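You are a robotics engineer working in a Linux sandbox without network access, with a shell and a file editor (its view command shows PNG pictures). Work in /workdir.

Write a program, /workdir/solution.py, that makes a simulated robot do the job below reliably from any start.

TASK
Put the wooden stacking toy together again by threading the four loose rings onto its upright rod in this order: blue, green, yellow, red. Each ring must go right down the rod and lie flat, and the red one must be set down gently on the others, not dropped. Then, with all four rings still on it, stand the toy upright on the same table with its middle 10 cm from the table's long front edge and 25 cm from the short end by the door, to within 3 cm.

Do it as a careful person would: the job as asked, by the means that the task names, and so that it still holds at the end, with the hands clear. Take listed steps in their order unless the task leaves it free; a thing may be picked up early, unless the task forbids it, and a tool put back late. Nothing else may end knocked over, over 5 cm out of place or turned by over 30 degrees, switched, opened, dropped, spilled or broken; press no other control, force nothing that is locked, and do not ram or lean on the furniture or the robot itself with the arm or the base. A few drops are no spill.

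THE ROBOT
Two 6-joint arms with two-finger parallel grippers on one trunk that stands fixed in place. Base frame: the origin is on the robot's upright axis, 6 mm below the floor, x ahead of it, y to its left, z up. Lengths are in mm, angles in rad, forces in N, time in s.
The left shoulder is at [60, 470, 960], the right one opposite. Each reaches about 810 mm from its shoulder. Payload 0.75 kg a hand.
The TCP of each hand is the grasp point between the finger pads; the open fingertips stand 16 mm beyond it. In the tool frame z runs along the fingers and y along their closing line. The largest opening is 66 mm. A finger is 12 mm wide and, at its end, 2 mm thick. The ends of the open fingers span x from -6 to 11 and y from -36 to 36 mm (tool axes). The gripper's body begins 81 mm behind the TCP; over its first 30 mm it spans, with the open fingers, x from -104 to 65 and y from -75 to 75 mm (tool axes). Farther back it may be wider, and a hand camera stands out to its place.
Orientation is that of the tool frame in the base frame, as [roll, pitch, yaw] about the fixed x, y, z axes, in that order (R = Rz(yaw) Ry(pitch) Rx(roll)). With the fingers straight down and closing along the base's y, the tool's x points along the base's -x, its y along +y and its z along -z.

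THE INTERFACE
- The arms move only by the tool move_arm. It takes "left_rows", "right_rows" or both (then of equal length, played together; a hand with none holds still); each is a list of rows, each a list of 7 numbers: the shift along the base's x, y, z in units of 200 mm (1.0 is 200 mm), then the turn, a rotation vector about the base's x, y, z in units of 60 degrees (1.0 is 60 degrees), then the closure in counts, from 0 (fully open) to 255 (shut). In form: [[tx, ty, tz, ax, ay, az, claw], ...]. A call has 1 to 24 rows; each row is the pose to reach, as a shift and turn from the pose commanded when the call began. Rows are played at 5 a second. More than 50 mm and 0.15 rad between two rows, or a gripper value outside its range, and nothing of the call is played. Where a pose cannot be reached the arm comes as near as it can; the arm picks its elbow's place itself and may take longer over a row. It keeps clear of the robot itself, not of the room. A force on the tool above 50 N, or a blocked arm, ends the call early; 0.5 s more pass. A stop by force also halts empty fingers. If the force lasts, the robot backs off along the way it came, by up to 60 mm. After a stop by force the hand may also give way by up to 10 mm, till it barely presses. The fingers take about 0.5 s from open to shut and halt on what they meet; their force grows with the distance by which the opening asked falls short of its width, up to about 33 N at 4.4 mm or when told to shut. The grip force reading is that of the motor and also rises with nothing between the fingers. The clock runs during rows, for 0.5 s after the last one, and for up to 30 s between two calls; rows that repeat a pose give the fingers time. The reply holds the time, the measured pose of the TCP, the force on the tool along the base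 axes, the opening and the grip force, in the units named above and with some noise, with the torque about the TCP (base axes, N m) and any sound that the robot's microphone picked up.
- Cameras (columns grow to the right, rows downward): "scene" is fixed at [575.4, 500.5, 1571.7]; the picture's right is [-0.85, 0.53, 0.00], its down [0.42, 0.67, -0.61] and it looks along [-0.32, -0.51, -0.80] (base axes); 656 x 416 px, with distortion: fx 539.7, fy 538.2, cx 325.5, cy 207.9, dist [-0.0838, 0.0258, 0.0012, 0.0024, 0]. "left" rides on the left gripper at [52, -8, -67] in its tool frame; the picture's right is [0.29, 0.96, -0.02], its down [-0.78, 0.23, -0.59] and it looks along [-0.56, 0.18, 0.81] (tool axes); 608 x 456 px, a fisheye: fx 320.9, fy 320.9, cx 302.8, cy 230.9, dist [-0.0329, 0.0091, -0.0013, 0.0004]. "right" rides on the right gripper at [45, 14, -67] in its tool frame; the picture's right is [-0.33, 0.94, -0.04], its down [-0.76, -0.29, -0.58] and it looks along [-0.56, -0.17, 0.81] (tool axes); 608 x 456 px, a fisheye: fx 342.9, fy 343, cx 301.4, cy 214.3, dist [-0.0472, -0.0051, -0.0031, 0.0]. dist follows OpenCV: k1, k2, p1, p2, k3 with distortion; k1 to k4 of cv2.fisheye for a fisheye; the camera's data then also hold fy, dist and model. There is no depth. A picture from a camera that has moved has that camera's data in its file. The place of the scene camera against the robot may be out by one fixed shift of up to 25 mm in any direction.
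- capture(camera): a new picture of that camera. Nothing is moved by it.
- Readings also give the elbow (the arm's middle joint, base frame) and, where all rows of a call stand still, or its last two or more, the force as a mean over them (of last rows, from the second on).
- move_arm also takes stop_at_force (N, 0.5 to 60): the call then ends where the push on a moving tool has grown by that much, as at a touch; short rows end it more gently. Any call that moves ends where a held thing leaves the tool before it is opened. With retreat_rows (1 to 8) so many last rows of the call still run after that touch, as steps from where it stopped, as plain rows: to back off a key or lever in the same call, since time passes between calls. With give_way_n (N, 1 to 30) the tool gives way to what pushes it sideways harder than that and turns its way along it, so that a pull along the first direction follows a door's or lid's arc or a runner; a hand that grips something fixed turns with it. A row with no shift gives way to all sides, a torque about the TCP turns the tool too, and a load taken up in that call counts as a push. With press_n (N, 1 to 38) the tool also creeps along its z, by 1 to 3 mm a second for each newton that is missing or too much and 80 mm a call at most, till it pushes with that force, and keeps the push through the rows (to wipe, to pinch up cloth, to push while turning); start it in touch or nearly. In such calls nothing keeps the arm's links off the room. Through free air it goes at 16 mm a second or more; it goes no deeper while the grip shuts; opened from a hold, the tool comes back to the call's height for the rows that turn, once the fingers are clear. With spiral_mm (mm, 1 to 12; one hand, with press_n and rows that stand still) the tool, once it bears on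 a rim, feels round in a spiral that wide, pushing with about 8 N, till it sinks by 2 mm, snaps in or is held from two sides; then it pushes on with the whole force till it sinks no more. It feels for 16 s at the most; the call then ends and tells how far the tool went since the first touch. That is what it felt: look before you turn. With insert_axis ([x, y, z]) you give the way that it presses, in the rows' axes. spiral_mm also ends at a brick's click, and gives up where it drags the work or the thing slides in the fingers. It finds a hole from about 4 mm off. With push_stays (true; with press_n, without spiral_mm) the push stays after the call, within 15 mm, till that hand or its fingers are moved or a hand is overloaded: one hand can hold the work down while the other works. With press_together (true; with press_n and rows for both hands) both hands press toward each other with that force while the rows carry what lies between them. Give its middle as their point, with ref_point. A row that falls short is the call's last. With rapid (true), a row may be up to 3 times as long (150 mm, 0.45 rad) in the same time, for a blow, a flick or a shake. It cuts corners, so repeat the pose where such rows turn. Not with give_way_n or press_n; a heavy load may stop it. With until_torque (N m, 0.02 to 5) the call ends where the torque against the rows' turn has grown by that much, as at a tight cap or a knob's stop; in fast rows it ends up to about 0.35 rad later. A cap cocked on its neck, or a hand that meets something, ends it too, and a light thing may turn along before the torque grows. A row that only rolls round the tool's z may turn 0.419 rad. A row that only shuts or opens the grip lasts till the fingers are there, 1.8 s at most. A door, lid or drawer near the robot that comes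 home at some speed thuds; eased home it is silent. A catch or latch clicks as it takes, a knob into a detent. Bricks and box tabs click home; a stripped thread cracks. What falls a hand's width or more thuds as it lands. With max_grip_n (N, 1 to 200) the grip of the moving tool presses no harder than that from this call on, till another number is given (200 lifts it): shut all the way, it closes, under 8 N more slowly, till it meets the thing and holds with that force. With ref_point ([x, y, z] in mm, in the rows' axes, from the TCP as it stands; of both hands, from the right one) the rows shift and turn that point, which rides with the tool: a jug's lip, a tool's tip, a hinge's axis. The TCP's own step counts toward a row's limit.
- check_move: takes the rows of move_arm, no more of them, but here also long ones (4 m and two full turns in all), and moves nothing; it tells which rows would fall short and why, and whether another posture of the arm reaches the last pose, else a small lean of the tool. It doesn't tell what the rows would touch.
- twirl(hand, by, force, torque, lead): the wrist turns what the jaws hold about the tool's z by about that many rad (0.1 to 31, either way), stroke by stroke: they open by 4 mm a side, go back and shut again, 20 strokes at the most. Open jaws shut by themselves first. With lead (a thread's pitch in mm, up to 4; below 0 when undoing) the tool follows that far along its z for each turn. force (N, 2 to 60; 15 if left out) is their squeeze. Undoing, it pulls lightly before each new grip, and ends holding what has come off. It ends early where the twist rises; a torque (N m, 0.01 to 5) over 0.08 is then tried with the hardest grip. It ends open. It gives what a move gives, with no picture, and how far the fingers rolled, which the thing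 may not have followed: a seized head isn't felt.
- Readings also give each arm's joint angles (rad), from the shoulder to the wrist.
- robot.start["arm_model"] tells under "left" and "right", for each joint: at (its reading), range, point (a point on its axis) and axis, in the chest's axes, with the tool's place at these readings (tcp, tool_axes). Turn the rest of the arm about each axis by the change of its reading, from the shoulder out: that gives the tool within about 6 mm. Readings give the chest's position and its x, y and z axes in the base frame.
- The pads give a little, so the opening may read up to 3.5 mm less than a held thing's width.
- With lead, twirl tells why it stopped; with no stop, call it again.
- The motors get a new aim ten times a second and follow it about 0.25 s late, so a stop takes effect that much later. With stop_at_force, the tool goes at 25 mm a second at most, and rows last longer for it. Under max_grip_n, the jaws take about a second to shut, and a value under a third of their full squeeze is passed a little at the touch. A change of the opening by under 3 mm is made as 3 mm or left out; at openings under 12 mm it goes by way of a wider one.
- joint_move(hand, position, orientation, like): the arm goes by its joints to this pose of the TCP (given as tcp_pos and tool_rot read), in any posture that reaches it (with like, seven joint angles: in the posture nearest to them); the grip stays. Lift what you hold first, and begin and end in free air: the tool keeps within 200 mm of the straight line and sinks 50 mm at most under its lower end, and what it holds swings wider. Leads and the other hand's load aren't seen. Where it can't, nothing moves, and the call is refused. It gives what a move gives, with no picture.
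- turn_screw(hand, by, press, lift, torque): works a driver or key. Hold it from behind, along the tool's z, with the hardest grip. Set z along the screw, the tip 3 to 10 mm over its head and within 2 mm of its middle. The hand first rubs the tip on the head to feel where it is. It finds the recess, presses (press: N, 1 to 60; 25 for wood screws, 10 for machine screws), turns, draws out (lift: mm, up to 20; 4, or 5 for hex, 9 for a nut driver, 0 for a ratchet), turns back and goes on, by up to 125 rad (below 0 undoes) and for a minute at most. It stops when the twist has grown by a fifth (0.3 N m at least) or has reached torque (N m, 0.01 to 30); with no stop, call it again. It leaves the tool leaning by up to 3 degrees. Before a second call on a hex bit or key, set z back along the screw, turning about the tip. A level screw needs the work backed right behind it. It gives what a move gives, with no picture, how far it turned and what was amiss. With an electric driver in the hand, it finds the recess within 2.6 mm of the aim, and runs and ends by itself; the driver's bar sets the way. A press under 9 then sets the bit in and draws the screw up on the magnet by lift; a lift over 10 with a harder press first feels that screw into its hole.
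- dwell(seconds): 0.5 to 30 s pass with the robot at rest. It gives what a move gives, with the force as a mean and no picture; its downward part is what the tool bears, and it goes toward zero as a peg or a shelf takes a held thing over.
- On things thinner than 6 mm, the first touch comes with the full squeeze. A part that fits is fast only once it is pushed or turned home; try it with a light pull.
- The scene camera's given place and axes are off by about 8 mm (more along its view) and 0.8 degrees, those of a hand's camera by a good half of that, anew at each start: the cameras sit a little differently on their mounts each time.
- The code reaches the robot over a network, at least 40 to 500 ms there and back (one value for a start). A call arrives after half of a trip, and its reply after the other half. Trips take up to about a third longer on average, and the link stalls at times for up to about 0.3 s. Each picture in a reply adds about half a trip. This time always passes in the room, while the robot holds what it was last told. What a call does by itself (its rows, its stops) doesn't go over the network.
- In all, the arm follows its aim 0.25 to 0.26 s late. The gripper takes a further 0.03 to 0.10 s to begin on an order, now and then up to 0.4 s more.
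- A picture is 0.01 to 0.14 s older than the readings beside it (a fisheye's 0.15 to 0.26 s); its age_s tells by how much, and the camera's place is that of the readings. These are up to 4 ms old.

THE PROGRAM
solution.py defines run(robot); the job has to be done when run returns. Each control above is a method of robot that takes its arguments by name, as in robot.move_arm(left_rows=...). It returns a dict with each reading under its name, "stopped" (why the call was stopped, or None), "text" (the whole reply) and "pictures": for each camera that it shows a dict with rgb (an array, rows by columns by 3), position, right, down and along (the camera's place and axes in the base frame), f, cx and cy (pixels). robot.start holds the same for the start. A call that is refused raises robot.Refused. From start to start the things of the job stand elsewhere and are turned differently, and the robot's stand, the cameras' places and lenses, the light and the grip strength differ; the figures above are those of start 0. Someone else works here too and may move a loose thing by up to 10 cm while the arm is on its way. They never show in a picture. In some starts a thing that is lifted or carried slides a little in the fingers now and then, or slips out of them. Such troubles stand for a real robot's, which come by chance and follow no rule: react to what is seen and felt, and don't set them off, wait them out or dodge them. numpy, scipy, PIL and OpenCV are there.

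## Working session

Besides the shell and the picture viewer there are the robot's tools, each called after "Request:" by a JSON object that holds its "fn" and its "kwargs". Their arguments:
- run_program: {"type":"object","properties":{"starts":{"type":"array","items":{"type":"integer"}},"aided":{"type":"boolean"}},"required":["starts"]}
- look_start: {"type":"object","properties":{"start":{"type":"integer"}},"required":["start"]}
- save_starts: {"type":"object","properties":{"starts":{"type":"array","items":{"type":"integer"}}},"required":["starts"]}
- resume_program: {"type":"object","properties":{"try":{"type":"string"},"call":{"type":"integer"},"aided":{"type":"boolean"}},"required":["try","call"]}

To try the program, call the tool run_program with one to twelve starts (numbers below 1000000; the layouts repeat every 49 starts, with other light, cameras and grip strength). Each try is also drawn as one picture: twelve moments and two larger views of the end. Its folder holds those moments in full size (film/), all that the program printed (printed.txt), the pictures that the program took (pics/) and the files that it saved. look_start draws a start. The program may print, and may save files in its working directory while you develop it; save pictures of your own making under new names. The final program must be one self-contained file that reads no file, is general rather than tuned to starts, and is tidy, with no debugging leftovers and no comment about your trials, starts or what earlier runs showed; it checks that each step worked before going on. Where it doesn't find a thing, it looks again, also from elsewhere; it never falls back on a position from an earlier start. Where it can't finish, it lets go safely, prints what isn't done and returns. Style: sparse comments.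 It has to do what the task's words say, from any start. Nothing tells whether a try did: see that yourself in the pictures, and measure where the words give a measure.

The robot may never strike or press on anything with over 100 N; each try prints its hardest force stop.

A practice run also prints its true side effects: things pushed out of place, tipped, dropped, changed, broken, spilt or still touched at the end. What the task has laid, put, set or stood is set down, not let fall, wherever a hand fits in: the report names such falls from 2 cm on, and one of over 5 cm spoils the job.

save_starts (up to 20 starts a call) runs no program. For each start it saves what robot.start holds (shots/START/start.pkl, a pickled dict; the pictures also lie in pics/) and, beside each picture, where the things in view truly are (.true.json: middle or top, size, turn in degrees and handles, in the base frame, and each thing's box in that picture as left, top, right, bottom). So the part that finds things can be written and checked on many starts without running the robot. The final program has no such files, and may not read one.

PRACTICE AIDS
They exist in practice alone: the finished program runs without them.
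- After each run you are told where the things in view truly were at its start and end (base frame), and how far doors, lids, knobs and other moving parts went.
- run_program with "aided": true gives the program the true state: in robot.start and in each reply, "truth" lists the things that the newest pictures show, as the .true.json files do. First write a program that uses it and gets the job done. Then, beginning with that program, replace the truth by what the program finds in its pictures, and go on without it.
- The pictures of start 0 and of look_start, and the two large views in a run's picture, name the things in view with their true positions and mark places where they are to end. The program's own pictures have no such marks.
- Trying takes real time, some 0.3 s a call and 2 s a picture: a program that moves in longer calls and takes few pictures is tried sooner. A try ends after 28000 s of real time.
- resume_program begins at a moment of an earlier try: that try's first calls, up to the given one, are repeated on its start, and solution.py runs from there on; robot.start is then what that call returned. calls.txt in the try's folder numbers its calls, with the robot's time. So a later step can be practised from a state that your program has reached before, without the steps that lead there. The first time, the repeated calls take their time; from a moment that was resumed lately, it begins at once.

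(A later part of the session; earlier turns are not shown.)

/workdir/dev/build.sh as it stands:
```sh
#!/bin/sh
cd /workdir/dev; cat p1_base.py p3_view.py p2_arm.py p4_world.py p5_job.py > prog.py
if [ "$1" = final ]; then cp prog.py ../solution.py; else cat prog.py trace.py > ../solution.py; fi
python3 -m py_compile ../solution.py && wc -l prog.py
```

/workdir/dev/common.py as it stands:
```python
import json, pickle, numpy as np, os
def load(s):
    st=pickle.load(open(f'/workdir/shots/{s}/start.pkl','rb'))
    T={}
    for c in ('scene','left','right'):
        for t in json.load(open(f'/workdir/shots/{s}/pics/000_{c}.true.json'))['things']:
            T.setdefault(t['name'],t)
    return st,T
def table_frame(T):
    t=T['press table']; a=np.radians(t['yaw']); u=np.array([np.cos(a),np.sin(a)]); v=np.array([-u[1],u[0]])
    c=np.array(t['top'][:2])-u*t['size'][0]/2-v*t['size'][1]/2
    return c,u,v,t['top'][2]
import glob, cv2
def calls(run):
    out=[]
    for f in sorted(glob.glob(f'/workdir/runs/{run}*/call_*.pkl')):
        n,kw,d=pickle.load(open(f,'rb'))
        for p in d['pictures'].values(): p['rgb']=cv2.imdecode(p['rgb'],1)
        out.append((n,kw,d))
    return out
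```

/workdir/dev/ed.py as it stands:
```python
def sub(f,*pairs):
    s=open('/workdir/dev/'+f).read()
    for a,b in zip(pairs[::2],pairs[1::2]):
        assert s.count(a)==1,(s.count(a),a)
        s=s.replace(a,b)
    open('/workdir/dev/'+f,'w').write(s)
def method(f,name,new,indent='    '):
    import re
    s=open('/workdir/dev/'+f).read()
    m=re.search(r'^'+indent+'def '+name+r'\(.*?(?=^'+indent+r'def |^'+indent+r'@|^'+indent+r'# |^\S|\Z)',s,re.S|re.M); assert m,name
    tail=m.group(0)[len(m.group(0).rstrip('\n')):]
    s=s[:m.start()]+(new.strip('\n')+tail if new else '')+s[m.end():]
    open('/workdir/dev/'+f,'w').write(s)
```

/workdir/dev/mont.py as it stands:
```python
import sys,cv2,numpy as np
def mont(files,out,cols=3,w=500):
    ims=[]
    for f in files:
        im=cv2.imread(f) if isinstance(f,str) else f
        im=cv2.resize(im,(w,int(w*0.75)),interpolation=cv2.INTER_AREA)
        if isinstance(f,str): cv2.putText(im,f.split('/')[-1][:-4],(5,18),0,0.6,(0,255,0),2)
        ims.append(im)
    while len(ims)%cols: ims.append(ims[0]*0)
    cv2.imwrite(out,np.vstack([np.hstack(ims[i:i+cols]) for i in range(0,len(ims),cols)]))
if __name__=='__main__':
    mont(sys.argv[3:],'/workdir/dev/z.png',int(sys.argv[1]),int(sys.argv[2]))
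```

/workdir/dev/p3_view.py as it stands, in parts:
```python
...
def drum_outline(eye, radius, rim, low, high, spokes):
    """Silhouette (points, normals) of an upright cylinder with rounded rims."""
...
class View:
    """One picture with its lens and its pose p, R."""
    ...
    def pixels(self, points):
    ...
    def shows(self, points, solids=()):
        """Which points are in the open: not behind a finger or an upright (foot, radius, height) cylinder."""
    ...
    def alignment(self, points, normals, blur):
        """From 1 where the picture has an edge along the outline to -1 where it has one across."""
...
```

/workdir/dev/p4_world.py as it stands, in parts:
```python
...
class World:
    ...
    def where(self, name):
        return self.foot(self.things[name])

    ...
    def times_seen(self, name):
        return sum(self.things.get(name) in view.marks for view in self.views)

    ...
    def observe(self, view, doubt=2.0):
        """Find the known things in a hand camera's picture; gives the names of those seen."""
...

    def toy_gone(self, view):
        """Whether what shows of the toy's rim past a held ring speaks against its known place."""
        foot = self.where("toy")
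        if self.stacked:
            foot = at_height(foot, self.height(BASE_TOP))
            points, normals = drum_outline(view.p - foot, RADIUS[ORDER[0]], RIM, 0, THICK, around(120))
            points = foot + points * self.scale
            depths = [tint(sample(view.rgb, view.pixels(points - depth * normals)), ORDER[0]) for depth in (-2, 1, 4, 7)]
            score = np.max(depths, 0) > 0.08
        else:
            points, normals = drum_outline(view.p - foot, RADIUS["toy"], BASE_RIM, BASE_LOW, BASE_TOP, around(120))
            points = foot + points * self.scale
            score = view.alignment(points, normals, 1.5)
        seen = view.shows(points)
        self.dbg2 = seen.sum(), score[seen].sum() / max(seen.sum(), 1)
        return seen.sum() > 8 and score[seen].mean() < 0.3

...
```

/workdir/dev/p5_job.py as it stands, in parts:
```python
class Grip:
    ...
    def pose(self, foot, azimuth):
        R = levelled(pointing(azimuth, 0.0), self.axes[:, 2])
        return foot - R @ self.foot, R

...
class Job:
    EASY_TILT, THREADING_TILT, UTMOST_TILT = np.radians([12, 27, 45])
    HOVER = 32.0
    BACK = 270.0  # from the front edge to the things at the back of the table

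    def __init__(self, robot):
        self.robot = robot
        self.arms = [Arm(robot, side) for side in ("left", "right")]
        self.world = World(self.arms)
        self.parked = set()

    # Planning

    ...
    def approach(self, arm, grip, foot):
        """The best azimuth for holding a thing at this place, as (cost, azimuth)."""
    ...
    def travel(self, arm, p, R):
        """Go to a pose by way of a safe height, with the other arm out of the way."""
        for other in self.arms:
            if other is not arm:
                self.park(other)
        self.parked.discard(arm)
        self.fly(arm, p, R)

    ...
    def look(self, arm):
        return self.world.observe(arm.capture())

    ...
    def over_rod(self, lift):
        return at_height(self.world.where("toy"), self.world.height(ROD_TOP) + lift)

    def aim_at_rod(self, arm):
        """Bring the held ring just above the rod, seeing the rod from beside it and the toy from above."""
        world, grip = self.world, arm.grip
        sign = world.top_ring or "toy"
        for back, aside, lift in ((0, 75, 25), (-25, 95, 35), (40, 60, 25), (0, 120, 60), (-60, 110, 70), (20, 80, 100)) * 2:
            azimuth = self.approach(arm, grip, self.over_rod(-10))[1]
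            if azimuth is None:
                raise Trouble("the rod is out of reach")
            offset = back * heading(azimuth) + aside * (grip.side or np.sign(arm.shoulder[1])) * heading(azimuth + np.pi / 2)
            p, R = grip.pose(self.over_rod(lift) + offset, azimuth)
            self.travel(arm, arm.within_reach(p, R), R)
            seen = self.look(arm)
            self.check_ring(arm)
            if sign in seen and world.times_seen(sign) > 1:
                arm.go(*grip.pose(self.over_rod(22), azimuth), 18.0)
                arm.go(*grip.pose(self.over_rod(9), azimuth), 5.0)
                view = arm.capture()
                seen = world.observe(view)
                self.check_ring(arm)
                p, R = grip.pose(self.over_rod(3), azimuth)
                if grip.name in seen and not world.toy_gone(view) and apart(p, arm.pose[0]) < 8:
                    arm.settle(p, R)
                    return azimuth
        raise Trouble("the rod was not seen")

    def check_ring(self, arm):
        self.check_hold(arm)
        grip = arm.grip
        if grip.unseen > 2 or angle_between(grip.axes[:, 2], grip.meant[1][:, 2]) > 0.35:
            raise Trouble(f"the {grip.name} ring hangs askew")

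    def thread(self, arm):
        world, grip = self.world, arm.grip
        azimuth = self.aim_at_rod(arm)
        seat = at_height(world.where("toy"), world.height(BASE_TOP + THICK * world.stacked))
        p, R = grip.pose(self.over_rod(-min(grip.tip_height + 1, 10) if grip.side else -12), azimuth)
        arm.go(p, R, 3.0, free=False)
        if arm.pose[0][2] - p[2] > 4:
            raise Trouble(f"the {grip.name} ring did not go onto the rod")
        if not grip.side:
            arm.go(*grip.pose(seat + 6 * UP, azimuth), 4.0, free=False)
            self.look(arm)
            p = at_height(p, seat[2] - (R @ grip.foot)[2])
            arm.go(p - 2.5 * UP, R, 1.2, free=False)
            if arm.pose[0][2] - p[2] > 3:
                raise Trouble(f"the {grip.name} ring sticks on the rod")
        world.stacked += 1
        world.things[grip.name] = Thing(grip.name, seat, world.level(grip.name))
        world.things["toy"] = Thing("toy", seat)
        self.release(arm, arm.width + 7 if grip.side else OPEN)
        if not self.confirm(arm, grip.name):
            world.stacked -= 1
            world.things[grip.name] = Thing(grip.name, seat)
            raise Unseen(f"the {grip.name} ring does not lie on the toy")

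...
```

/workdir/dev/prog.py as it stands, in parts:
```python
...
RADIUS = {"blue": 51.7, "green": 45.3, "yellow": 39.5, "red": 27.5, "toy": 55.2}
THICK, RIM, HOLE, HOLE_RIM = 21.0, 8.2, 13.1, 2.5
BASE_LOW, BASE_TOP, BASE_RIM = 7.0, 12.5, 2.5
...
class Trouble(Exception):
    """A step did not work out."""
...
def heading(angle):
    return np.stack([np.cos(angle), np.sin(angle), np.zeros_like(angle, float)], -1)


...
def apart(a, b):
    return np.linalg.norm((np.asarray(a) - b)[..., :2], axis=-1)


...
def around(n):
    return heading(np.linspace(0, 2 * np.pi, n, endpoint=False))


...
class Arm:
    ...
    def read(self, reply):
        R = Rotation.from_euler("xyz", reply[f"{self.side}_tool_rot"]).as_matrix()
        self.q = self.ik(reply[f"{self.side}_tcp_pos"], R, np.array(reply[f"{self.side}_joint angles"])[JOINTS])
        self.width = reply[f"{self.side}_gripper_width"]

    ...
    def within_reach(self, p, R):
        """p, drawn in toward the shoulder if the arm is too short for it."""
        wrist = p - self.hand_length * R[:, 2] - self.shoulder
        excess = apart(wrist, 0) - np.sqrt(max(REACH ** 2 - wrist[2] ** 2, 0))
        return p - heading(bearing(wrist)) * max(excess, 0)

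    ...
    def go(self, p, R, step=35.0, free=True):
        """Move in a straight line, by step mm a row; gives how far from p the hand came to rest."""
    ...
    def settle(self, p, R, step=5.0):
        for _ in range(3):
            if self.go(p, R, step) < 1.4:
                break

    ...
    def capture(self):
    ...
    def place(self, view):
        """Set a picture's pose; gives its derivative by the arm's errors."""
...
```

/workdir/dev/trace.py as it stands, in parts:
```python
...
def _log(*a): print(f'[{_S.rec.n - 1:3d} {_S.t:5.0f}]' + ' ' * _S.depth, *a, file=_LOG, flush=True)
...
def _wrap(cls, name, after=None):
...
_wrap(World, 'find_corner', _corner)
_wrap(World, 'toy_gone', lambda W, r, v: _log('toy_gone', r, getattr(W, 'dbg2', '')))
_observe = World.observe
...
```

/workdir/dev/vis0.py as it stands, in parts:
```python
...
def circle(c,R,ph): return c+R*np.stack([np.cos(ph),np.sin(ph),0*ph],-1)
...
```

```bash
cd /workdir/dev && cat > e2.py <<'E'
from ed import *
method('p4_world.py','toy_gone','''
    def toy_shows(self, view):
        """Whether what shows of the toy's rim past a held ring agrees with its known place."""
        name = self.top_ring or "toy"
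        foot = self.where(name)
        profile = (RIM, 0, THICK) if self.stacked else (BASE_RIM, BASE_LOW, BASE_TOP)
        points, normals = drum_outline(view.p - foot, RADIUS[name], *profile, around(120))
        points = foot + points * self.scale
        seen = view.shows(points)
        score = np.max([view.alignment(points + depth * normals, normals, 1.5) for depth in (-1.5, 0, 1.5)], 0)
        self.dbg2 = seen.sum(), score[seen].sum() / max(seen.sum(), 1)
        return seen.sum() < 6 or score[seen].mean() > 0.4
''')
method('p5_job.py','aim_at_rod','''
    def aim_at_rod(self, arm):
        """Bring the held ring just above the rod, seeing the rod from beside it and the toy from above."""
        world, grip = self.world, arm.grip
        sign = world.top_ring or "toy"
        for back, aside, lift in self.SIDE_LOOKS * 2:
            azimuth = self.approach(arm, grip, self.over_rod(-10))[1]
            if azimuth is None:
                raise Trouble("the rod is out of reach")
            side = grip.side or np.sign(arm.shoulder[1])
            offset = back * heading(azimuth) + aside * side * heading(azimuth + np.pi / 2)
            p, R = grip.pose(self.over_rod(lift) + offset, azimuth)
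            self.travel(arm, arm.within_reach(p, R), R)
            seen = self.look(arm)
            self.check_ring(arm)
            if sign in seen and world.times_seen(sign) > 1:
                arm.go(*grip.pose(self.over_rod(22), azimuth), 18.0)
                arm.go(*grip.pose(self.over_rod(9), azimuth), 5.0)
                if self.lined_up(arm, 8):
                    arm.settle(*grip.pose(self.over_rod(3), azimuth))
                    return azimuth
        raise Trouble("the rod was not seen")

    def lined_up(self, arm, within):
        """Look whether the held ring's hole is over the rod."""
        view = arm.capture()
        seen = self.world.observe(view)
        self.check_ring(arm)
        p, R = arm.pose
        return (arm.grip.name in seen and (self.world.top_ring in seen or self.world.toy_shows(view))
                and apart(p + R @ arm.grip.foot, self.world.where("toy")) < within)
''')
sub('p5_job.py','''    HOVER = 32.0
''','''    HOVER = 32.0
    SIDE_LOOKS = ((0, 80, 25), (-25, 95, 35), (-60, 110, 70), (0, 120, 60), (-70, 50, 90), (20, 80, 100))
''',
'''        if arm.pose[0][2] - p[2] > 4:
''','''        if arm.pose[0][2] - p[2] > 4.5 or not self.lined_up(arm, 6):
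''')
sub('trace.py',"_wrap(World, 'toy_gone', lambda W, r, v: _log('toy_gone', r, getattr(W, 'dbg2', '')))","_wrap(World, 'toy_shows', lambda W, r, v: _log('toy_shows', r, '%d %.2f' % getattr(W, 'dbg2', (0, 0))))")
E
python3 e2.py && ./build.sh
```

```text
1219 prog.py
```

Request:
{"fn": "run_program", "kwargs": {"starts": [8,9,1,2,4,5,6,7,10,11,12,13], "aided": true}}

```text
start 8: the program ran to its end; ended at 349 s after 213 calls; force stops 0; side effects: none; picture: runs/011_start8/film.png
truly, at the start (base frame, mm): blue ring middle [345.0, 118.0, 725.0], turned 133.0 degrees; stacking rings middle [287.0, 220.0, 780.0], turned 125.0 degrees; green ring middle [412.0, 39.0, 725.0], turned 133.0 degrees; yellow ring middle [498.0, -27.0, 725.0], turned 43.0 degrees; red ring middle [446.0, 160.0, 725.0], turned -7.0 degrees; press table top [973.0, -119.0, 714.0], turned -47.0 degrees; heat press platen middle [667.0, 331.0, 980.0], turned to 49.9 degrees (shut 0.0, open 50.0)
truly, at the end (base frame, mm): blue ring middle [419.0, 87.0, 737.0], turned 126.0 degrees; stacking rings middle [418.0, 88.0, 780.0], turned 122.0 degrees; green ring middle [419.0, 87.0, 758.0], turned 137.0 degrees; yellow ring middle [419.0, 88.0, 779.0], turned 54.0 degrees; red ring middle [420.0, 90.0, 800.0], turned -12.0 degrees; press table top [973.0, -119.0, 714.0], turned -47.0 degrees; heat press platen middle [667.0, 331.0, 980.0], turned to 49.9 degrees (shut 0.0, open 50.0)
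truly, parts that move: heat press platen turns from 0 (shut) to 50 (open) degrees: 49.9 at the start, 49.9 to 49.9 on the way, 49.9 at the end; heat press power switch turns from 0 (shut) to 48 (open) degrees: -0 at the start, -0 to -0 on the way, -0 at the end; dial turns from 0 (shut) to 355 (open) degrees: 0 at the start, 0 to 0 on the way, 0 at the end; mug press left jaw slides from 0 (shut) to 8 (open) mm: 0 at the start, 0 to 0 on the way, 0 at the end
Trying again: the fingers did not get down around the yellow ring.
Trying again: the fingers did not get down around the yellow ring.
Trying again: the fingers did not get down around the yellow ring.
Done: all four rings are on the toy, and it stands at its place.

start 9: the program ran to its end; ended at 294 s after 160 calls; force stops 0; side effects: none; picture: runs/011_start9/film.png
truly, at the start (base frame, mm): blue ring middle [363.0, -196.0, 776.0], turned 95.0 degrees; stacking rings middle [372.0, -45.0, 835.0], turned -97.0 degrees; green ring middle [367.0, -307.0, 776.0], turned 95.0 degrees; yellow ring middle [428.0, -427.0, 776.0], turned 135.0 degrees; red ring middle [479.0, -258.0, 776.0], turned 110.0 degrees; press table top [736.0, -818.0, 765.0], turned -85.0 degrees; heat press power switch middle [591.0, -418.0, 848.0], turned to -0.0 degrees (shut 0.0, open 48.0); taped coaster middle [428.0, -598.0, 767.0], turned 96.0 degrees
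truly, at the end (base frame, mm): blue ring middle [401.0, -252.0, 790.0], turned 89.0 degrees; stacking rings middle [401.0, -251.0, 835.0], turned -116.0 degrees; green ring middle [401.0, -249.0, 812.0], turned 101.0 degrees; yellow ring middle [404.0, -250.0, 834.0], turned 158.0 degrees; red ring middle [404.0, -252.0, 856.0], turned 137.0 degrees; taped coaster middle [428.0, -598.0, 767.0], turned 96.0 degrees; heat press power switch middle [591.0, -418.0, 848.0], turned to -0.0 degrees (shut 0.0, open 48.0)
truly, parts that move: heat press power switch turns from 0 (shut) to 48 (open) degrees: -0 at the start, -0 to -0 on the way, -0 at the end; heat press platen turns from 0 (shut) to 50 (open) degrees: 49.9 at the start, 49.9 to 49.9 on the way, 49.9 at the end
Trying again: the blue ring has moved.
Done: all four rings are on the toy, and it stands at its place.

start 1: the program ran to its end; ended at 312 s after 181 calls; force stops 0; side effects: none; picture: runs/011_start1/film.png
truly, at the start (base frame, mm): blue ring middle [384.0, 90.0, 763.0], turned 135.0 degrees; stacking rings middle [282.0, 187.0, 821.0], turned -145.0 degrees; green ring middle [456.0, 9.0, 763.0], turned 135.0 degrees; yellow ring middle [572.0, -66.0, 763.0], turned -33.0 degrees; red ring middle [509.0, 118.0, 763.0], turned -21.0 degrees; press table top [1047.0, -148.0, 752.0], turned -45.0 degrees; heat press platen middle [714.0, 318.0, 1030.0], turned to 49.9 degrees (shut 0.0, open 50.0); heat press middle [715.0, 284.0, 834.0], turned -45.0 degrees; dial middle [673.0, 564.0, 801.0], turned to 0.0 degrees (shut 0.0, open 355.0); press timer middle [673.0, 564.0, 770.0], turned -77.0 degrees
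truly, at the end (base frame, mm): blue ring middle [448.0, 69.0, 776.0], turned 137.0 degrees; stacking rings middle [447.0, 67.0, 821.0], turned -142.0 degrees; green ring middle [448.0, 65.0, 798.0], turned 135.0 degrees; yellow ring middle [448.0, 64.0, 820.0], turned -4.0 degrees; red ring middle [447.0, 67.0, 842.0], turned -29.0 degrees; press table top [1047.0, -148.0, 752.0], turned -45.0 degrees
truly, parts that move: heat press platen turns from 0 (shut) to 50 (open) degrees: 49.9 at the start, 49.9 to 49.9 on the way, 49.9 at the end; dial turns from 0 (shut) to 355 (open) degrees: 0 at the start, 0 to 0 on the way, 0 at the end; heat press power switch turns from 0 (shut) to 48 (open) degrees: -0 at the start, -0 to -0 on the way, -0 at the end; mug press left jaw slides from 0 (shut) to 9 (open) mm: 0 at the start, 0 to 0 on the way, 0 at the end
Done: all four rings are on the toy, and it stands at its place.

start 2: the program ran to its end; ended at 249 s after 144 calls; force stops 0; side effects: none; picture: runs/011_start2/film.png
truly, at the start (base frame, mm): blue ring middle [330.0, 139.0, 736.0], turned 138.0 degrees; stacking rings middle [257.0, 237.0, 792.0], turned 132.0 degrees; green ring middle [404.0, 66.0, 736.0], turned 138.0 degrees; yellow ring middle [511.0, 14.0, 736.0], turned 124.0 degrees; red ring middle [448.0, 173.0, 736.0], turned -159.0 degrees; press table top [984.0, -43.0, 726.0], turned -42.0 degrees; heat press platen middle [635.0, 383.0, 993.0], turned to 49.9 degrees (shut 0.0, open 50.0); heat press power switch middle [628.0, 133.0, 804.0], turned to -0.0 degrees (shut 0.0, open 48.0)
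truly, at the end (base frame, mm): blue ring middle [409.0, 120.0, 749.0], turned 122.0 degrees; stacking rings middle [408.0, 119.0, 792.0], turned 133.0 degrees; green ring middle [410.0, 120.0, 770.0], turned 133.0 degrees; yellow ring middle [409.0, 120.0, 791.0], turned 123.0 degrees; red ring middle [407.0, 119.0, 812.0], turned -166.0 degrees; press table top [984.0, -43.0, 726.0], turned -42.0 degrees; heat press platen middle [635.0, 383.0, 993.0], turned to 49.9 degrees (shut 0.0, open 50.0)
truly, parts that move: heat press platen turns from 0 (shut) to 50 (open) degrees: 49.9 at the start, 49.9 to 49.9 on the way, 49.9 at the end; heat press power switch turns from 0 (shut) to 48 (open) degrees: -0 at the start, -0 to -0 on the way, -0 at the end
Done: all four rings are on the toy, and it stands at its place.

start 4: the program ran to its end; ended at 233 s after 132 calls; force stops 0; side effects: none; picture: runs/011_start4/film.png
truly, at the start (base frame, mm): blue ring middle [422.0, 90.0, 751.0], turned 135.0 degrees; stacking rings middle [349.0, 191.0, 807.0], turned 146.0 degrees; green ring middle [492.0, 13.0, 751.0], turned 135.0 degrees; yellow ring middle [589.0, -84.0, 751.0], turned 50.0 degrees; red ring middle [520.0, 128.0, 751.0], turned 47.0 degrees; press table top [1061.0, -128.0, 741.0], turned -45.0 degrees; heat press platen middle [738.0, 315.0, 1009.0], turned to 49.9 degrees (shut 0.0, open 50.0); heat press middle [740.0, 283.0, 819.0], turned -45.0 degrees
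truly, at the end (base frame, mm): blue ring middle [355.0, 195.0, 764.0], turned 137.0 degrees; stacking rings middle [353.0, 196.0, 807.0], turned 145.0 degrees; green ring middle [355.0, 196.0, 785.0], turned 137.0 degrees; yellow ring middle [628.0, -20.0, 751.0], turned 55.0 degrees; red ring middle [520.0, 128.0, 751.0], turned 47.0 degrees
truly, parts that move: heat press platen turns from 0 (shut) to 50 (open) degrees: 49.9 at the start, 49.9 to 49.9 on the way, 49.9 at the end; heat press power switch turns from 0 (shut) to 48 (open) degrees: -0 at the start, -0 to -0 on the way, -0 at the end; mug press left jaw slides from 0 (shut) to 8 (open) mm: 0 at the start, 0 to 0 on the way, 0 at the end
Trying again: the right arm stopped short (out of reach).
Trying again: the yellow ring has moved.
Trying again: no hand gets at the yellow ring.
Trying again: no hand gets at the yellow ring.
Trying again: no hand gets at the yellow ring.
Stopped: too many tries with the yellow ring. Not done: thread the yellow ring, thread the red ring, stand the toy at its place.

start 5: the program ran to its end; ended at 365 s after 203 calls; force stops 0; side effects: none; picture: runs/011_start5/film.png
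truly, at the start (base frame, mm): blue ring middle [409.0, 82.0, 734.0], turned 136.0 degrees; stacking rings middle [332.0, 183.0, 789.0], turned 145.0 degrees; green ring middle [480.0, 5.0, 734.0], turned 136.0 degrees; yellow ring middle [560.0, -66.0, 734.0], turned 119.0 degrees; red ring middle [538.0, 116.0, 734.0], turned 178.0 degrees; press table top [1056.0, -134.0, 724.0], turned -44.0 degrees; heat press platen middle [725.0, 309.0, 988.0], turned to 49.9 degrees (shut 0.0, open 50.0)
truly, at the end (base frame, mm): blue ring middle [482.0, 54.0, 747.0], turned 133.0 degrees; stacking rings middle [481.0, 52.0, 789.0], turned 143.0 degrees; green ring middle [483.0, 52.0, 768.0], turned 124.0 degrees; yellow ring middle [480.0, 52.0, 788.0], turned 142.0 degrees; red ring middle [481.0, 51.0, 809.0], turned 170.0 degrees; press table top [1056.0, -134.0, 724.0], turned -44.0 degrees
truly, parts that move: heat press platen turns from 0 (shut) to 50 (open) degrees: 49.9 at the start, 49.9 to 49.9 on the way, 49.9 at the end; heat press power switch turns from 0 (shut) to 48 (open) degrees: -0 at the start, -0 to -0 on the way, -0 at the end
Trying again: the green ring has moved.
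Trying again: the fingers did not get down around the green ring.
Done: all four rings are on the toy, and it stands at its place.

start 6: the program ran to its end; ended at 261 s after 153 calls; force stops 0; side effects: none; picture: runs/011_start6/film.png
truly, at the start (base frame, mm): blue ring middle [389.0, 182.0, 755.0], turned 140.0 degrees; stacking rings middle [325.0, 288.0, 811.0], turned 138.0 degrees; green ring middle [485.0, 122.0, 755.0], turned -131.0 degrees; yellow ring middle [564.0, 23.0, 755.0], turned 131.0 degrees; red ring middle [493.0, 238.0, 755.0], turned -119.0 degrees; press table top [1046.0, 24.0, 744.0], turned -40.0 degrees; heat press platen middle [683.0, 436.0, 1013.0], turned to 49.9 degrees (shut 0.0, open 50.0)
truly, at the end (base frame, mm): blue ring middle [467.0, 165.0, 768.0], turned 143.0 degrees; stacking rings middle [468.0, 166.0, 811.0], turned 123.0 degrees; green ring middle [468.0, 167.0, 789.0], turned -130.0 degrees; yellow ring middle [468.0, 168.0, 810.0], turned 155.0 degrees; red ring middle [468.0, 166.0, 831.0], turned -128.0 degrees; press table top [1046.0, 24.0, 744.0], turned -40.0 degrees; heat press platen middle [683.0, 436.0, 1013.0], turned to 49.9 degrees (shut 0.0, open 50.0)
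truly, parts that move: heat press platen turns from 0 (shut) to 50 (open) degrees: 49.9 at the start, 49.9 to 49.9 on the way, 49.9 at the end; heat press power switch turns from 0 (shut) to 48 (open) degrees: -0 at the start, -0 to -0 on the way, -0 at the end; dial turns from 0 (shut) to 355 (open) degrees: 0 at the start, 0 to 0 on the way, 0 at the end
Done: all four rings are on the toy, and it stands at its place.

start 7: the program ran to its end; ended at 390 s after 196 calls; force stops 0; side effects: none; picture: runs/011_start7/film.png
truly, at the start (base frame, mm): blue ring middle [380.0, 43.0, 755.0], turned 131.0 degrees; stacking rings middle [299.0, 146.0, 811.0], turned 21.0 degrees; green ring middle [446.0, -41.0, 755.0], turned 131.0 degrees; yellow ring middle [530.0, -106.0, 755.0], turned -35.0 degrees; red ring middle [489.0, 77.0, 755.0], turned -6.0 degrees; press table top [1012.0, -231.0, 744.0], turned -49.0 degrees; heat press platen middle [716.0, 243.0, 1012.0], turned to 49.9 degrees (shut 0.0, open 50.0)
truly, at the end (base frame, mm): blue ring middle [455.0, 16.0, 768.0], turned 132.0 degrees; stacking rings middle [454.0, 16.0, 811.0], turned 23.0 degrees; green ring middle [454.0, 17.0, 789.0], turned 133.0 degrees; yellow ring middle [457.0, 15.0, 810.0], turned -12.0 degrees; red ring middle [454.0, 13.0, 831.0], turned -12.0 degrees; press table top [1012.0, -231.0, 744.0], turned -49.0 degrees
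truly, parts that move: heat press platen turns from 0 (shut) to 50 (open) degrees: 49.9 at the start, 49.9 to 49.9 on the way, 49.9 at the end; heat press power switch turns from 0 (shut) to 48 (open) degrees: -0 at the start, -0 to -0 on the way, -0 at the end
Done: all four rings are on the toy, and it stands at its place.

start 10: the program ran to its end; ended at 392 s after 187 calls; force stops 0; side effects: none; picture: runs/011_start10/film.png
truly, at the start (base frame, mm): blue ring middle [357.0, 106.0, 740.0], turned 131.0 degrees; stacking rings middle [288.0, 214.0, 795.0], turned 124.0 degrees; green ring middle [423.0, 23.0, 740.0], turned 131.0 degrees; yellow ring middle [516.0, -67.0, 740.0], turned -67.0 degrees; red ring middle [471.0, 147.0, 740.0], turned 120.0 degrees; press table top [991.0, -166.0, 729.0], turned -49.0 degrees; heat press platen middle [691.0, 308.0, 998.0], turned to 49.9 degrees (shut 0.0, open 50.0); heat press power switch middle [653.0, 60.0, 808.0], turned to -0.0 degrees (shut 0.0, open 48.0)
truly, at the end (base frame, mm): blue ring middle [425.0, 82.0, 752.0], turned 135.0 degrees; stacking rings middle [426.0, 80.0, 795.0], turned 127.0 degrees; green ring middle [426.0, 79.0, 774.0], turned 135.0 degrees; yellow ring middle [426.0, 81.0, 795.0], turned -47.0 degrees; red ring middle [427.0, 79.0, 816.0], turned 112.0 degrees; press table top [991.0, -166.0, 729.0], turned -49.0 degrees
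truly, parts that move: heat press platen turns from 0 (shut) to 50 (open) degrees: 49.9 at the start, 49.9 to 49.9 on the way, 49.9 at the end; heat press power switch turns from 0 (shut) to 48 (open) degrees: -0 at the start, -0 to -0 on the way, -0 at the end
Done: all four rings are on the toy, and it stands at its place.

start 11: the program ran to its end; ended at 257 s after 151 calls; force stops 0; side effects: none; picture: runs/011_start11/film.png
truly, at the start (base frame, mm): blue ring middle [369.0, 170.0, 750.0], turned 137.0 degrees; stacking rings middle [299.0, 267.0, 805.0], turned 128.0 degrees; green ring middle [440.0, 97.0, 750.0], turned 137.0 degrees; yellow ring middle [520.0, 14.0, 750.0], turned 69.0 degrees; red ring middle [496.0, 198.0, 750.0], turned 73.0 degrees; press table top [1010.0, -20.0, 740.0], turned -43.0 degrees; heat press platen middle [679.0, 408.0, 1004.0], turned to 49.9 degrees (shut 0.0, open 50.0)
truly, at the end (base frame, mm): blue ring middle [449.0, 149.0, 763.0], turned 138.0 degrees; stacking rings middle [450.0, 149.0, 805.0], turned 126.0 degrees; green ring middle [451.0, 148.0, 784.0], turned 135.0 degrees; yellow ring middle [450.0, 148.0, 804.0], turned 67.0 degrees; red ring middle [449.0, 148.0, 825.0], turned 66.0 degrees; press table top [1010.0, -20.0, 740.0], turned -43.0 degrees; heat press platen middle [679.0, 408.0, 1004.0], turned to 49.9 degrees (shut 0.0, open 50.0)
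truly, parts that move: heat press platen turns from 0 (shut) to 50 (open) degrees: 49.9 at the start, 49.9 to 49.9 on the way, 49.9 at the end; heat press power switch turns from 0 (shut) to 48 (open) degrees: -0 at the start, -0 to -0 on the way, -0 at the end
Done: all four rings are on the toy, and it stands at its place.

start 12: the program ran to its end; ended at 318 s after 187 calls; force stops 0; side effects: none; picture: runs/011_start12/film.png
truly, at the start (base frame, mm): blue ring middle [352.0, 104.0, 744.0], turned 137.0 degrees; stacking rings middle [264.0, 214.0, 799.0], turned -119.0 degrees; green ring middle [423.0, 29.0, 744.0], turned 137.0 degrees; yellow ring middle [505.0, -44.0, 744.0], turned 43.0 degrees; red ring middle [479.0, 135.0, 744.0], turned 124.0 degrees; press table top [998.0, -94.0, 733.0], turned -43.0 degrees; heat press platen middle [665.0, 340.0, 999.0], turned to 49.9 degrees (shut 0.0, open 50.0); heat press power switch middle [650.0, 92.0, 811.0], turned to -0.0 degrees (shut 0.0, open 48.0); heat press middle [668.0, 307.0, 811.0], turned -43.0 degrees
truly, at the end (base frame, mm): blue ring middle [448.0, 94.0, 756.0], turned 135.0 degrees; stacking rings middle [448.0, 93.0, 799.0], turned -113.0 degrees; green ring middle [450.0, 92.0, 777.0], turned 138.0 degrees; yellow ring middle [446.0, 91.0, 798.0], turned 56.0 degrees; red ring middle [448.0, 90.0, 819.0], turned 117.0 degrees; press table top [998.0, -94.0, 733.0], turned -43.0 degrees; heat press platen middle [665.0, 340.0, 999.0], turned to 49.9 degrees (shut 0.0, open 50.0)
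truly, parts that move: heat press platen turns from 0 (shut) to 50 (open) degrees: 49.9 at the start, 49.9 to 49.9 on the way, 49.9 at the end; heat press power switch turns from 0 (shut) to 48 (open) degrees: -0 at the start, -0 to -0 on the way, -0 at the end
Done: all four rings are on the toy, and it stands at its place.

start 13: the program ran to its end; ended at 325 s after 191 calls; force stops 0; side effects: none; picture: runs/011_start13/film.png
truly, at the start (base frame, mm): blue ring middle [442.0, 54.0, 770.0], turned 130.0 degrees; stacking rings middle [380.0, 184.0, 827.0], turned 123.0 degrees; green ring middle [507.0, -31.0, 770.0], turned 130.0 degrees; yellow ring middle [574.0, -98.0, 770.0], turned 114.0 degrees; red ring middle [577.0, 76.0, 770.0], turned 62.0 degrees; press table top [1078.0, -233.0, 759.0], turned -50.0 degrees
truly, at the end (base frame, mm): blue ring middle [508.0, 32.0, 783.0], turned 135.0 degrees; stacking rings middle [510.0, 33.0, 827.0], turned 119.0 degrees; green ring middle [508.0, 32.0, 805.0], turned 132.0 degrees; yellow ring middle [512.0, 33.0, 826.0], turned 133.0 degrees; red ring middle [511.0, 33.0, 848.0], turned 56.0 degrees; press table top [1078.0, -233.0, 759.0], turned -50.0 degrees
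truly, parts that move: heat press platen turns from 0 (shut) to 50 (open) degrees: 49.9 at the start, 49.9 to 49.9 on the way, 49.9 at the end; heat press power switch turns from 0 (shut) to 48 (open) degrees: -0 at the start, -0 to -0 on the way, -0 at the end
Trying again: the green ring has moved.
Done: all four rings are on the toy, and it stands at its place.
```

```bash
cd /workdir/dev && ls ../runs/011_start4 | grep -v -e call_ -e snap_; cat > score.py <<'E'
# score.py NNN : goal error from the last true places
from common import *
import sys,re
np.set_printoptions(precision=1,suppress=True)
for d in sorted(glob.glob(f'/workdir/runs/{sys.argv[1]}_start*'),key=lambda d:int(d.split('start')[-1])):
    s=int(d.split('start')[-1]); T=dict(load(s%49)[1])
    for f in sorted(glob.glob(d+'/call_*.pkl')):
        n,kw,r=pickle.load(open(f,'rb'))
        if r['pictures']: T.update({t['name']:t for t in r.get('truth') or []})
    c,u,v,z=table_frame(T); p=np.array(T['stacking rings']['centre'][:2])-c
    L=open(d+'/log.txt').read()
    print(s,np.array([p@u-250,p@v-100]),'true corner',c,round(np.degrees(np.arctan2(u[1],u[0])),1),re.findall(r'corner .*',L)[-1][:100],re.findall(r'cpu.*',L))
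E
python3 score.py 011; grep -n -B14 'EXC' ../runs/011_start8/log.txt | cut -c1-150 | head -70;  grep -n -B10 'EXC.*down' ../runs/011_start5/log.txt | cut -c1-150
```

```text
calls.txt
film
film.png
log.txt
pics
printed.txt
solution.py
1 [-21.3 -35.2] true corner [239.5 182.9] -45.0 corner True [202.3 182.9 754.9] -47 goal [445.9  68.3 754.9] ['0.87/0.69', '0.75/0.57'] ['cpu 16']
2 [-13.5 -36. ] true corner [189.4 229.7] -42.0 corner True [160.7 215.5 727.4] -43 goal [411.7 118.1 727.4] ['0.89/0.66', '0.86/0.62'] ['cpu 12']
4 [-210.2  -45. ] true corner [286.  185.2] -45.0 corner True [259.2 183.5 741.7] -44 goal [508.5  81.7 741.7] ['0.89/0.68', '0.87/0.52'] ['cpu 22']
5 [-14.8 -37.1] true corner [268.2 170.1] -44.0 corner True [232.7 159.8 725.3] -45 goal [480.2  53.8 725.3] ['0.90/0.67', '0.86/0.55'] ['cpu 17']
6 [-14.5 -35.8] true corner [246.3 268.1] -40.0 corner True [202.6 245.9 744.1] -40 goal [458.4 161.8 744.1] ['0.88/0.70', '0.85/0.64'] ['cpu 14']
7 [-16.5 -30.1] true corner [248.  146.4] -49.0 corner True [220.  137.4 748.4] -49 goal [459.4  14.4 748.4] ['0.90/0.67', '0.83/0.53'] ['cpu 16']
8 [-16.4 -39.7] true corner [214.6 217.7] -47.0 corner True [180.  203.8 715.5] -48 goal [421.6  85.  715.5] ['0.89/0.60', '0.87/0.60'] ['cpu 18']
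9 [-16.5 -33.8] true corner [314.7 -24.2] -85.0 corner True [280.7  -9.1 765.2] -85 goal [ 402.1 -249.4  765.2] ['0.88/0.61', '0.71/0.58'] ['cpu 13']
10 [-17.3 -37. ] true corner [225.8 214.3] -49.0 corner True [185.6 206.3 729.4] -49 goal [425.1  83.3 729.4] ['0.89/0.65', '0.82/0.53'] ['cpu 16']
11 [-17.3 -28.3] true corner [230.9 255.3] -43.0 corner True [203.1 248.  743. ] -43 goal [454.2 150.7 743. ] ['0.89/0.69', '0.85/0.59'] ['cpu 13']
12 [-11.8  -7.3] true corner [210.6 187.7] -43.0 corner True [196.6 188.1 736. ] -42 goal [449.3  95.1 736. ] ['0.83/0.60', '0.68/0.70'] ['cpu 16']
13 [-23.4 -28.1] true corner [309.3 160.4] -50.0 corner True [278.3 158.3 757.7] -52 goal [511.   22.9 757.7] ['0.85/0.72', '0.81/0.63'] ['cpu 17']
77-[ 81   132]    see r g0.77/0.82[ 4.5 -4. ] y1.00/0.96[ 2.  -4.9] r0.45/0.97[ 2.9 -5.6] t*0.86/0.81[  6.8 -20.2] [713.1  99.5  -0.4]
78-[ 81   132]    see r g0.88/0.75[ 4.8 -3.7] y1.00/0.88[ 2.4 -4.2] r0.67/0.91[ 3.2 -5.1] t*1.00/0.97[ 5.1 -3. ] [712.8  99.5  -0.4]
79-[ 81   132]    see r g0.73/0.81[ 5.9 -2.7] y1.00/0.99[ 4.6 -2.1] r1.00/0.88[ 4.6 -3.2] t1.00/0.92[ 5.9 -2. ] [712.7  99.5  -0.4]
80-[ 81   132]    see r y1.00/0.97[ 4.8 -1.6] r1.00/0.81[ 4.9 -2.8] [712.6  99.5  -0.4]
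81-[ 81   132]    see r y1.00/0.98[ 4.9 -1.1] r1.00/0.88[ 4.9 -2.5] [712.5  99.6  -0.5]
82-[ 81   132]    see r g0.78/0.84[ 6.4 -2.2] y1.00/0.96[ 5.3 -1. ] r0.45/0.97[ 5.2 -2.3] t0.67/1.00[ 6.6 -1.8] [712.6  99.6  -0.5]
83-[ 81   132]    see r g0.89/0.81[ 6.4 -2.2] y1.00/0.90[ 5.3 -1. ] r0.67/0.91[ 5.2 -2.4] t1.00/0.97[ 6.6 -1.8] [712.6  99.6  -0.5]
84-[ 81   132]   take right Grip(yellow tilt 18 side -1 w 27.3)
85-[ 84   139]    open_to 40.3 -> 40.0
86-[ 85   141]    go r [485.6  -9.3 770. ] err [-1.9 -2.4 -4.1] [-0.7  0.7 -0.1] w 40.0
87-[ 86   142]    go r [485.6  -9.3 770. ] err [-0.3 -0.5  0.3] [-0.1  0.2 -0. ] w 40.0
88-[ 87   142]    see r y0.92/0.84[ 4.6 -2.7] r0.31/0.77[ 5.  -3.7] [712.4  99.7  -0.4]
89-[ 88   145]    go r [485.  -11.  757.8] err [2.8 2.7 3.3] [ 0.8 -0.6  0.1] w 40.0
90-[ 89   147]    go r [485.  -11.  737.8] err [ 4.9  3.  10.9] [ 1.  -0.8 -0.4] w 40.0
91:[ 89   147]    EXC Trouble('the fingers did not get down around the yellow ring')
92-[ 89   147] let_go
93-[ 89   147]  release right 52.0
94-[ 90   148]   open_to 52.0 -> 51.8
95-[ 91   150]   go r [489.9  -5.7 792.7] err [2.2 0.6 2.3] [ 0.3 -0.3 -0.2] w 52.0
96-[ 91   150] stack yellow
97-[ 91   150]  bring_nearer yellow left
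98-[ 91   150]   take right Grip(yellow tilt 18 side -1 w 27.3)
99-[ 95   156]    open_to 40.3 -> 40.0
100-[ 96   158]    go r [484.9 -10.9 769.8] err [-0.8 -0.3 -1. ] [-0.   0.1 -0. ] w 40.0
101-[ 97   158]    see r y*0.89/0.89[ 2.9 -2.8] r0.28/0.78[ 4.5 -4.2] [712.3  99.8  -0.4]
102-[ 98   160]    go r [486.2  -9.  757.7] err [1.5 0.7 1.8] [ 0.2 -0.1  0.1] w 40.0
103-[ 99   163]    go r [486.2  -9.  737.7] err [ 5.4  4.8 10.7] [ 1.  -0.9 -0.2] w 40.0
104:[ 99   163]    EXC Trouble('the fingers did not get down around the yellow ring')
--
107-[100   164]   open_to 52.0 -> 52.0
108-[101   166]   go r [489.7  -6.4 785.2] err [ 1.1 -0.5  0.6] [-0.1  0.2 -0.2] w 52.0
109-[101   166] stack yellow
110-[101   166]  bring_nearer yellow left
111-[101   166]   take right Grip(yellow tilt 18 side -1 w 27.3)
112-[102   168]    go r [490.8  -6.9 883.3] err [1.9 1.6 5.2] [ 0.5 -0.3 -0.1] w 66.0
113-[105   172]    open_to 40.3 -> 40.0
114-[106   173]    go r [486.2  -9.  769.7] err [ 0.3 -0.2 -1. ] [ 0.1 -0.1 -0.2] w 40.0
115-[107   173]    see r y*0.89/0.95[ 2.9 -3.1] r0.31/0.70[ 3.9 -4.6] [712.2  99.7  -0.4]
116-[108   175]    go r [488.2  -6.3 769.6] err [0.4 0.8 1.3] [0.1 0.  0.1] w 40.0
117-[109   176]    go r [488.2  -6.3 769.6] err [ 0.7  0.7 -0.5] [ 0.1 -0.1  0. ] w 40.0
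118-[110   176]    see r y0.91/0.80[ 2.5 -3. ] r0.34/0.75[ 3.8 -4.7] [712.2  99.7  -0.4]
119-[111   179]    go r [487.9  -6.3 757.6] err [0.5 0.1 0.8] [ 0.2 -0.1  0. ] w 40.0
120-[112   181]    go r [487.9  -6.3 737.6] err [ 2.7  4.2 10.5] [ 0.8 -0.8  0.1] w 40.0
121:[112   181]    EXC Trouble('the fingers did not get down around the yellow ring')
58-[ 52    95] stack green
59-[ 52    95]  take left Grip(green tilt 12 side 1 w 33.0)
60-[ 53    97]   go l [449.2 -16.3 895.8] err [ 0.5 -0.1  5.6] [-0.2 -0.5 -0.2] w 66.1
61-[ 56   102]   open_to 46.0 -> 45.8
62-[ 57   103]   go l [439.9  27.2 783.2] err [-0.3  0.7 -1.3] [0.2 0.2 0. ] w 45.8
63-[ 58   104]   go l [439.9  27.2 783.2] err [-1.7 -1.  -1.6] [0.2 0.2 0.2] w 45.8
64-[ 59   106]   go l [439.9  27.2 783.2] err [-2.2 -0.8 -1.1] [0.  0.1 0. ] w 45.8
65-[ 60   106]   see l g0.89/0.89[-6.1 -6. ] y1.00/0.89[-7.5 -6.7] r0.95/0.75[-5.2 -6.5] [725.8  99.6  -0.9]
66-[ 61   108]   go l [440.   27.5 770.8] err [-3.6  2.4 -4.1] [ 0.7  0.8 -0.1] w 45.8
67-[ 62   110]   go l [440.   27.5 750.8] err [ 5.8 -5.8 10.9] [-1.1 -1.1 -0.1] w 46.2
68:[ 62   110]   EXC Trouble('the fingers did not get down around the green ring')
```

```bash
cd /workdir/dev && sed -n '/stack yellow/,$p' ../runs/011_start4/log.txt | cut -c1-250 | head -60
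```

```text
[ 74   121] stack yellow
[ 74   121]  bring_nearer yellow left
[ 74   121]   survey right [549.8 -10.5 739.6]
[ 85   138]    fingers True [ 43.6  13.2 -63.6] [-6.8 -1.1  1. ]
[ 85   138]    see r g0.94/0.75[2.9 2.9] y1.00/0.84[1.6 2.8] r0.58/1.00[1.8 2.7] t1.00/0.89[3.6 2.7] [739.3 100.7  -0.6]
[ 85   138]    see r g0.86/0.76[1.5 1.3] y1.00/0.94[-0.9  0.1] r0.86/0.91[0.3 0.4] t1.00/0.92[2.2 1.2] [739.5 100.7  -0.6]
[ 85   138]    see r g0.31/0.90[0.7 0.3] y1.00/0.97[-2.5 -1.6] r1.00/0.94[-0.7 -1. ] t0.78/0.89[1.3 0.3] [739.5 100.8  -0.6]
[ 85   138]    see r g0.50/0.84[0.6 0.1] y1.00/0.95[-2.7 -1.8] r0.89/0.93[-0.7 -1.2] [739.2 100.8  -0.5]
[ 85   138]    see r g0.50/0.69[0.8 0.3] y1.00/0.94[-2.1 -1.4] r0.91/0.90[-0.3 -0.9] [739.4 100.7  -0.5]
[ 85   138]    see r g0.88/0.77[0.7 0.3] y1.00/0.88[-2.4 -1.7] r0.59/1.00[-0.4 -1.1] t1.00/0.94[1.2 0.2] [739.5 100.7  -0.5]
[ 85   138]    see r g0.88/0.77[0.7 0.3] y1.00/0.94[-2.4 -1.7] r0.86/0.91[-0.4 -1. ] t1.00/0.92[1.2 0.3] [739.5 100.7  -0.5]
[ 85   138]   take right Grip(yellow tilt 33 side -1 w 27.6)
[ 88   145]    open_to 40.6 -> 41.0
[ 89   146]    go r [571.2 -64.7 796.9] err [ 0.4 -0.1  0.6] [-0.1 -0.2  0.3] w 41.0
[ 90   146]    see r y0.91/0.95[-1.8 -0.8] r!0.89/0.68 [739.4 100.7  -0.5]
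[ 91   149]    go r [571.7 -63.9 784.8] err [ 0.8 -0.7  0.4] [-0.2 -0.1 -0. ] w 41.0
[ 92   151]    go r [571.7 -63.9 764.8] err [ 1.3 -0.6  0.5] [-0.  -0.3 -0.2] w 41.0
[ 93   157]    open_to 0 -> 31.2
[ 94   159]    go r [571.7 -63.9 806.8] err [ 0.9 -1.   1.5] [ 0.1  0.1 -0.3] w 28.6
[ 94   159]   set_down right [498.4  49.7 739.6]
[ 98   166]    held yellow 0.64/0.98 shift [-4.7  1.1  6.5] turn [ -1.1 -16.3   0.7] tip 10.4 w 28.6 err [-1.4  0.1 -2.2] tilt 17 16.7 to rod [ 148.  -142.   -97.5]
[ 98   166]    see r  [739.4 100.7  -0.5]
[ 99   169]     !! move_arm None ['right hand out of reach, approached as far as the arm can: row 5 (row 5: joint 2 at its end (1 is at the shoulder); short by 6.0 mm and 0.035 rad)']
[ 99   169]     EXC Trouble('the right arm stopped short (out of reach)')
[ 99   169] let_go
[101   174]  go r [446.9  25.6 923.3] err [-0.5  1.6  2.3] [ 0.3 -0.5  0. ] w 28.6
[101   174]  set_down right [586.6 -85.7 739.4]
[101   174]  set_down right [541.6   8.  739.4]
[101   174]  set_down right [552.4  -2.4 739.4]
[101   174]  set_down right [563.2 -12.8 739.4]
[101   174]  set_down right [574.  -23.2 739.4]
[101   174]  set_down right [584.8 -33.6 739.4]
[101   174]  set_down right [530.8  18.5 739.4]
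[101   174]  set_down right [595.6 -44.1 739.4]
[101   174]  set_down right [606.3 -54.5 739.4]
[101   174]  set_down right [552.   18.8 739.4]
[101   174]  set_down right [562.8   8.4 739.4]
[101   174]  set_down right [573.6  -2.  739.4]
[101   174]  set_down right [584.4 -12.4 739.4]
[101   174]  set_down right [595.2 -22.8 739.4]
[101   174]  set_down right [606.  -33.3 739.4]
[101   174]  set_down right [616.8 -43.7 739.4]
[101   174]  set_down right [520.   28.9 739.4]
[101   174]  set_down right [573.2  19.2 739.4]
[101   174]  set_down right [584.    8.8 739.4]
[101   174]  set_down right [594.8  -1.6 739.4]
[101   174]  set_down right [605.6 -12.1 739.4]
[101   174]  set_down right [616.4 -22.5 739.4]
[101   174]  set_down right [627.2 -32.9 739.4]
[101   174]  set_down right [541.2  29.3 739.4]
[101   174]  set_down right [562.4  29.6 739.4]
[101   174]  set_down right [583.7  30.  739.4]
[101   174]  set_down right [594.4  19.6 739.4]
[101   174]  set_down right [605.2   9.2 739.4]
[101   174]  set_down right [509.2  39.3 739.4]
[101   174]  set_down right [616.   -1.3 739.4]
[101   174]  set_down right [626.8 -11.7 739.4]
[101   174]  set_down right [637.6 -22.1 739.4]
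[101   174]  set_down right [594.1  40.8 739.4]
[101   174]  set_down right [604.9  30.4 739.4]
```

```bash
cd /workdir/dev && python3 - <<'E'
from common import *
for s in (0,1,12,13):
    st,T=load(s); print(s,T['press table'], table_frame(T)[0])
print(json.load(open('/workdir/shots/0/pics/000_scene.true.json')).keys())
print(load(0)[1]['stacking rings']); print(load(0)[1]['red ring'])
for s,g in ((0,(456,86)),(1,(460,70))):
    c,u,v,z=table_frame(load(s)[1]); print((g-c)@u,(g-c)@v)
E
```

```text
0 {'name': 'press table', 'top': [1004.0, -162.0, 737.0], 'size': [1545.0, 648.0], 'yaw': -49.0} [252.66849611 208.45002533]
1 {'name': 'press table', 'top': [1047.0, -148.0, 752.0], 'size': [1610.0, 674.0], 'yaw': -45.0} [239.48405588 182.9259736 ]
12 {'name': 'press table', 'top': [998.0, -94.0, 733.0], 'size': [1536.0, 662.0], 'yaw': -43.0} [210.57889998 187.69666529]
13 {'name': 'press table', 'top': [1078.0, -233.0, 759.0], 'size': [1591.0, 672.0], 'yaw': -50.0} [309.27152361 160.41171765]
dict_keys(['time_s', 'things'])
{'name': 'stacking rings', 'centre': [311.0, 217.0, 802.0], 'size': [112.0, 112.0, 131.0], 'yaw': 127.0, 'tilt': 0, 'foot_top_z': [737.0, 868.0], 'box': [333, 285, 401, 359]}
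{'name': 'red ring', 'centre': [491.0, 146.0, 747.0], 'size': [56.0, 53.0, 21.0], 'yaw': -38.0, 'tilt': 0, 'foot_top_z': [737.0, 758.0], 'box': [232, 329, 267, 365]}
225.81167621795458 73.12178922756677
235.7790411448292 76.07759774216402
```

Request:
{"fn": "look_start", "kwargs": {"start": 12}}

```text
time: 0.0
left_tcp_pos: [341.7, 293.3, 1097.4]
left_tool_rot: [3.136, -0.009, 3.14]
left_force: [-0.7, -0.5, -0.5]
left_wrist_torque: [0.03, 0.01, -0.03]
left_gripper_width: 66.0
left_gripper_force: 0.2
left_joint angles: [0.56, -0.077, 0.0, 1.536, 0.0, 1.693, 0.559]
left_elbow: [91.0, 451.1, 1263.9]
right_tcp_pos: [288.9, -22.4, 1048.6]
right_tool_rot: [-3.128, -0.007, -3.14]
right_force: [1.2, 1.2, 0.0]
right_wrist_torque: [-0.07, 0.01, -0.02]
right_gripper_width: 66.0
right_gripper_force: 0.1
right_joint angles: [1.098, 0.579, 0.0, 0.756, 0.0, 1.822, 1.094]
right_elbow: [158.1, -278.8, 1178.0]
chest position: [0.1, -0.0, 960.0]
chest axes: [[1.0, 0.0, 0.0], [0.0, 1.0, 0.0], [0.0, 0.0, 1.0]]
pictures: runs/012_start12/pics/000_scene.png, runs/012_start12/pics/000_right.png, runs/012_start12/pics/000_left.png
```

Request:
{"fn": "look_start", "kwargs": {"start": 8}}

```text
time: 0.0
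left_tcp_pos: [308.8, 282.4, 1156.6]
left_tool_rot: [3.136, -0.009, 3.14]
left_force: [-0.4, 0.1, -0.8]
left_wrist_torque: [-0.01, -0.03, 0.0]
left_gripper_width: 66.0
left_gripper_force: 0.0
left_joint angles: [0.644, -0.105, 0.0, 1.365, 0.002, 1.892, 0.642]
left_elbow: [82.1, 453.0, 1265.1]
right_tcp_pos: [289.5, -25.0, 1083.3]
right_tool_rot: [-3.128, -0.007, 3.142]
right_force: [0.0, -0.7, -0.5]
right_wrist_torque: [0.03, -0.01, 0.03]
right_gripper_width: 66.0
right_gripper_force: 0.1
right_joint angles: [1.094, 0.649, 0.0, 0.508, 0.0, 1.998, 1.094]
right_elbow: [165.0, -267.1, 1163.0]
chest position: [-0.1, 0.0, 960.2]
chest axes: [[1.0, 0.0, 0.0], [0.0, 1.0, 0.0], [0.0, 0.0, 1.0]]
pictures: runs/013_start8/pics/000_scene.png, runs/013_start8/pics/000_right.png, runs/013_start8/pics/000_left.png
```

```bash
cd /workdir/dev && cat > a9.py <<'E'
from lib import *
ims=[]
for s,f,mine in ((12,'012_start12',([196.6,188.1],-42)),(8,'013_start8',([180,203.8],-48))):
    st,T=load(s); v=View(st['pictures']['scene']); c,u,w,z=table_frame(T)
    im=cv2.resize(cv2.imread(f'/workdir/runs/{f}/pics/000_scene.png'),None,fx=2.4,fy=2.4,interpolation=cv2.INTER_CUBIC)
    off=np.mean([np.reshape(T[n]['box'],(2,2)).mean(0)-v.pixels(np.array(T[n]['centre'])) for n in ('blue ring','red ring')],0)
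    for k,col in ((0,(0,0,255)),(25,(255,0,0))):
        cc=c-k*(u+w)
        for d in (u,w):
            for t in range(0,400,12): cv2.circle(im,tuple(((v.pixels(np.r_[cc+d*t,z])+off)*2.4).astype(int).tolist()),2,col,-1)
    ims.append(im[300:])
cv2.imwrite('z.png',np.vstack(ims))
E
python3 a9.py
```

```text
(no output)
```

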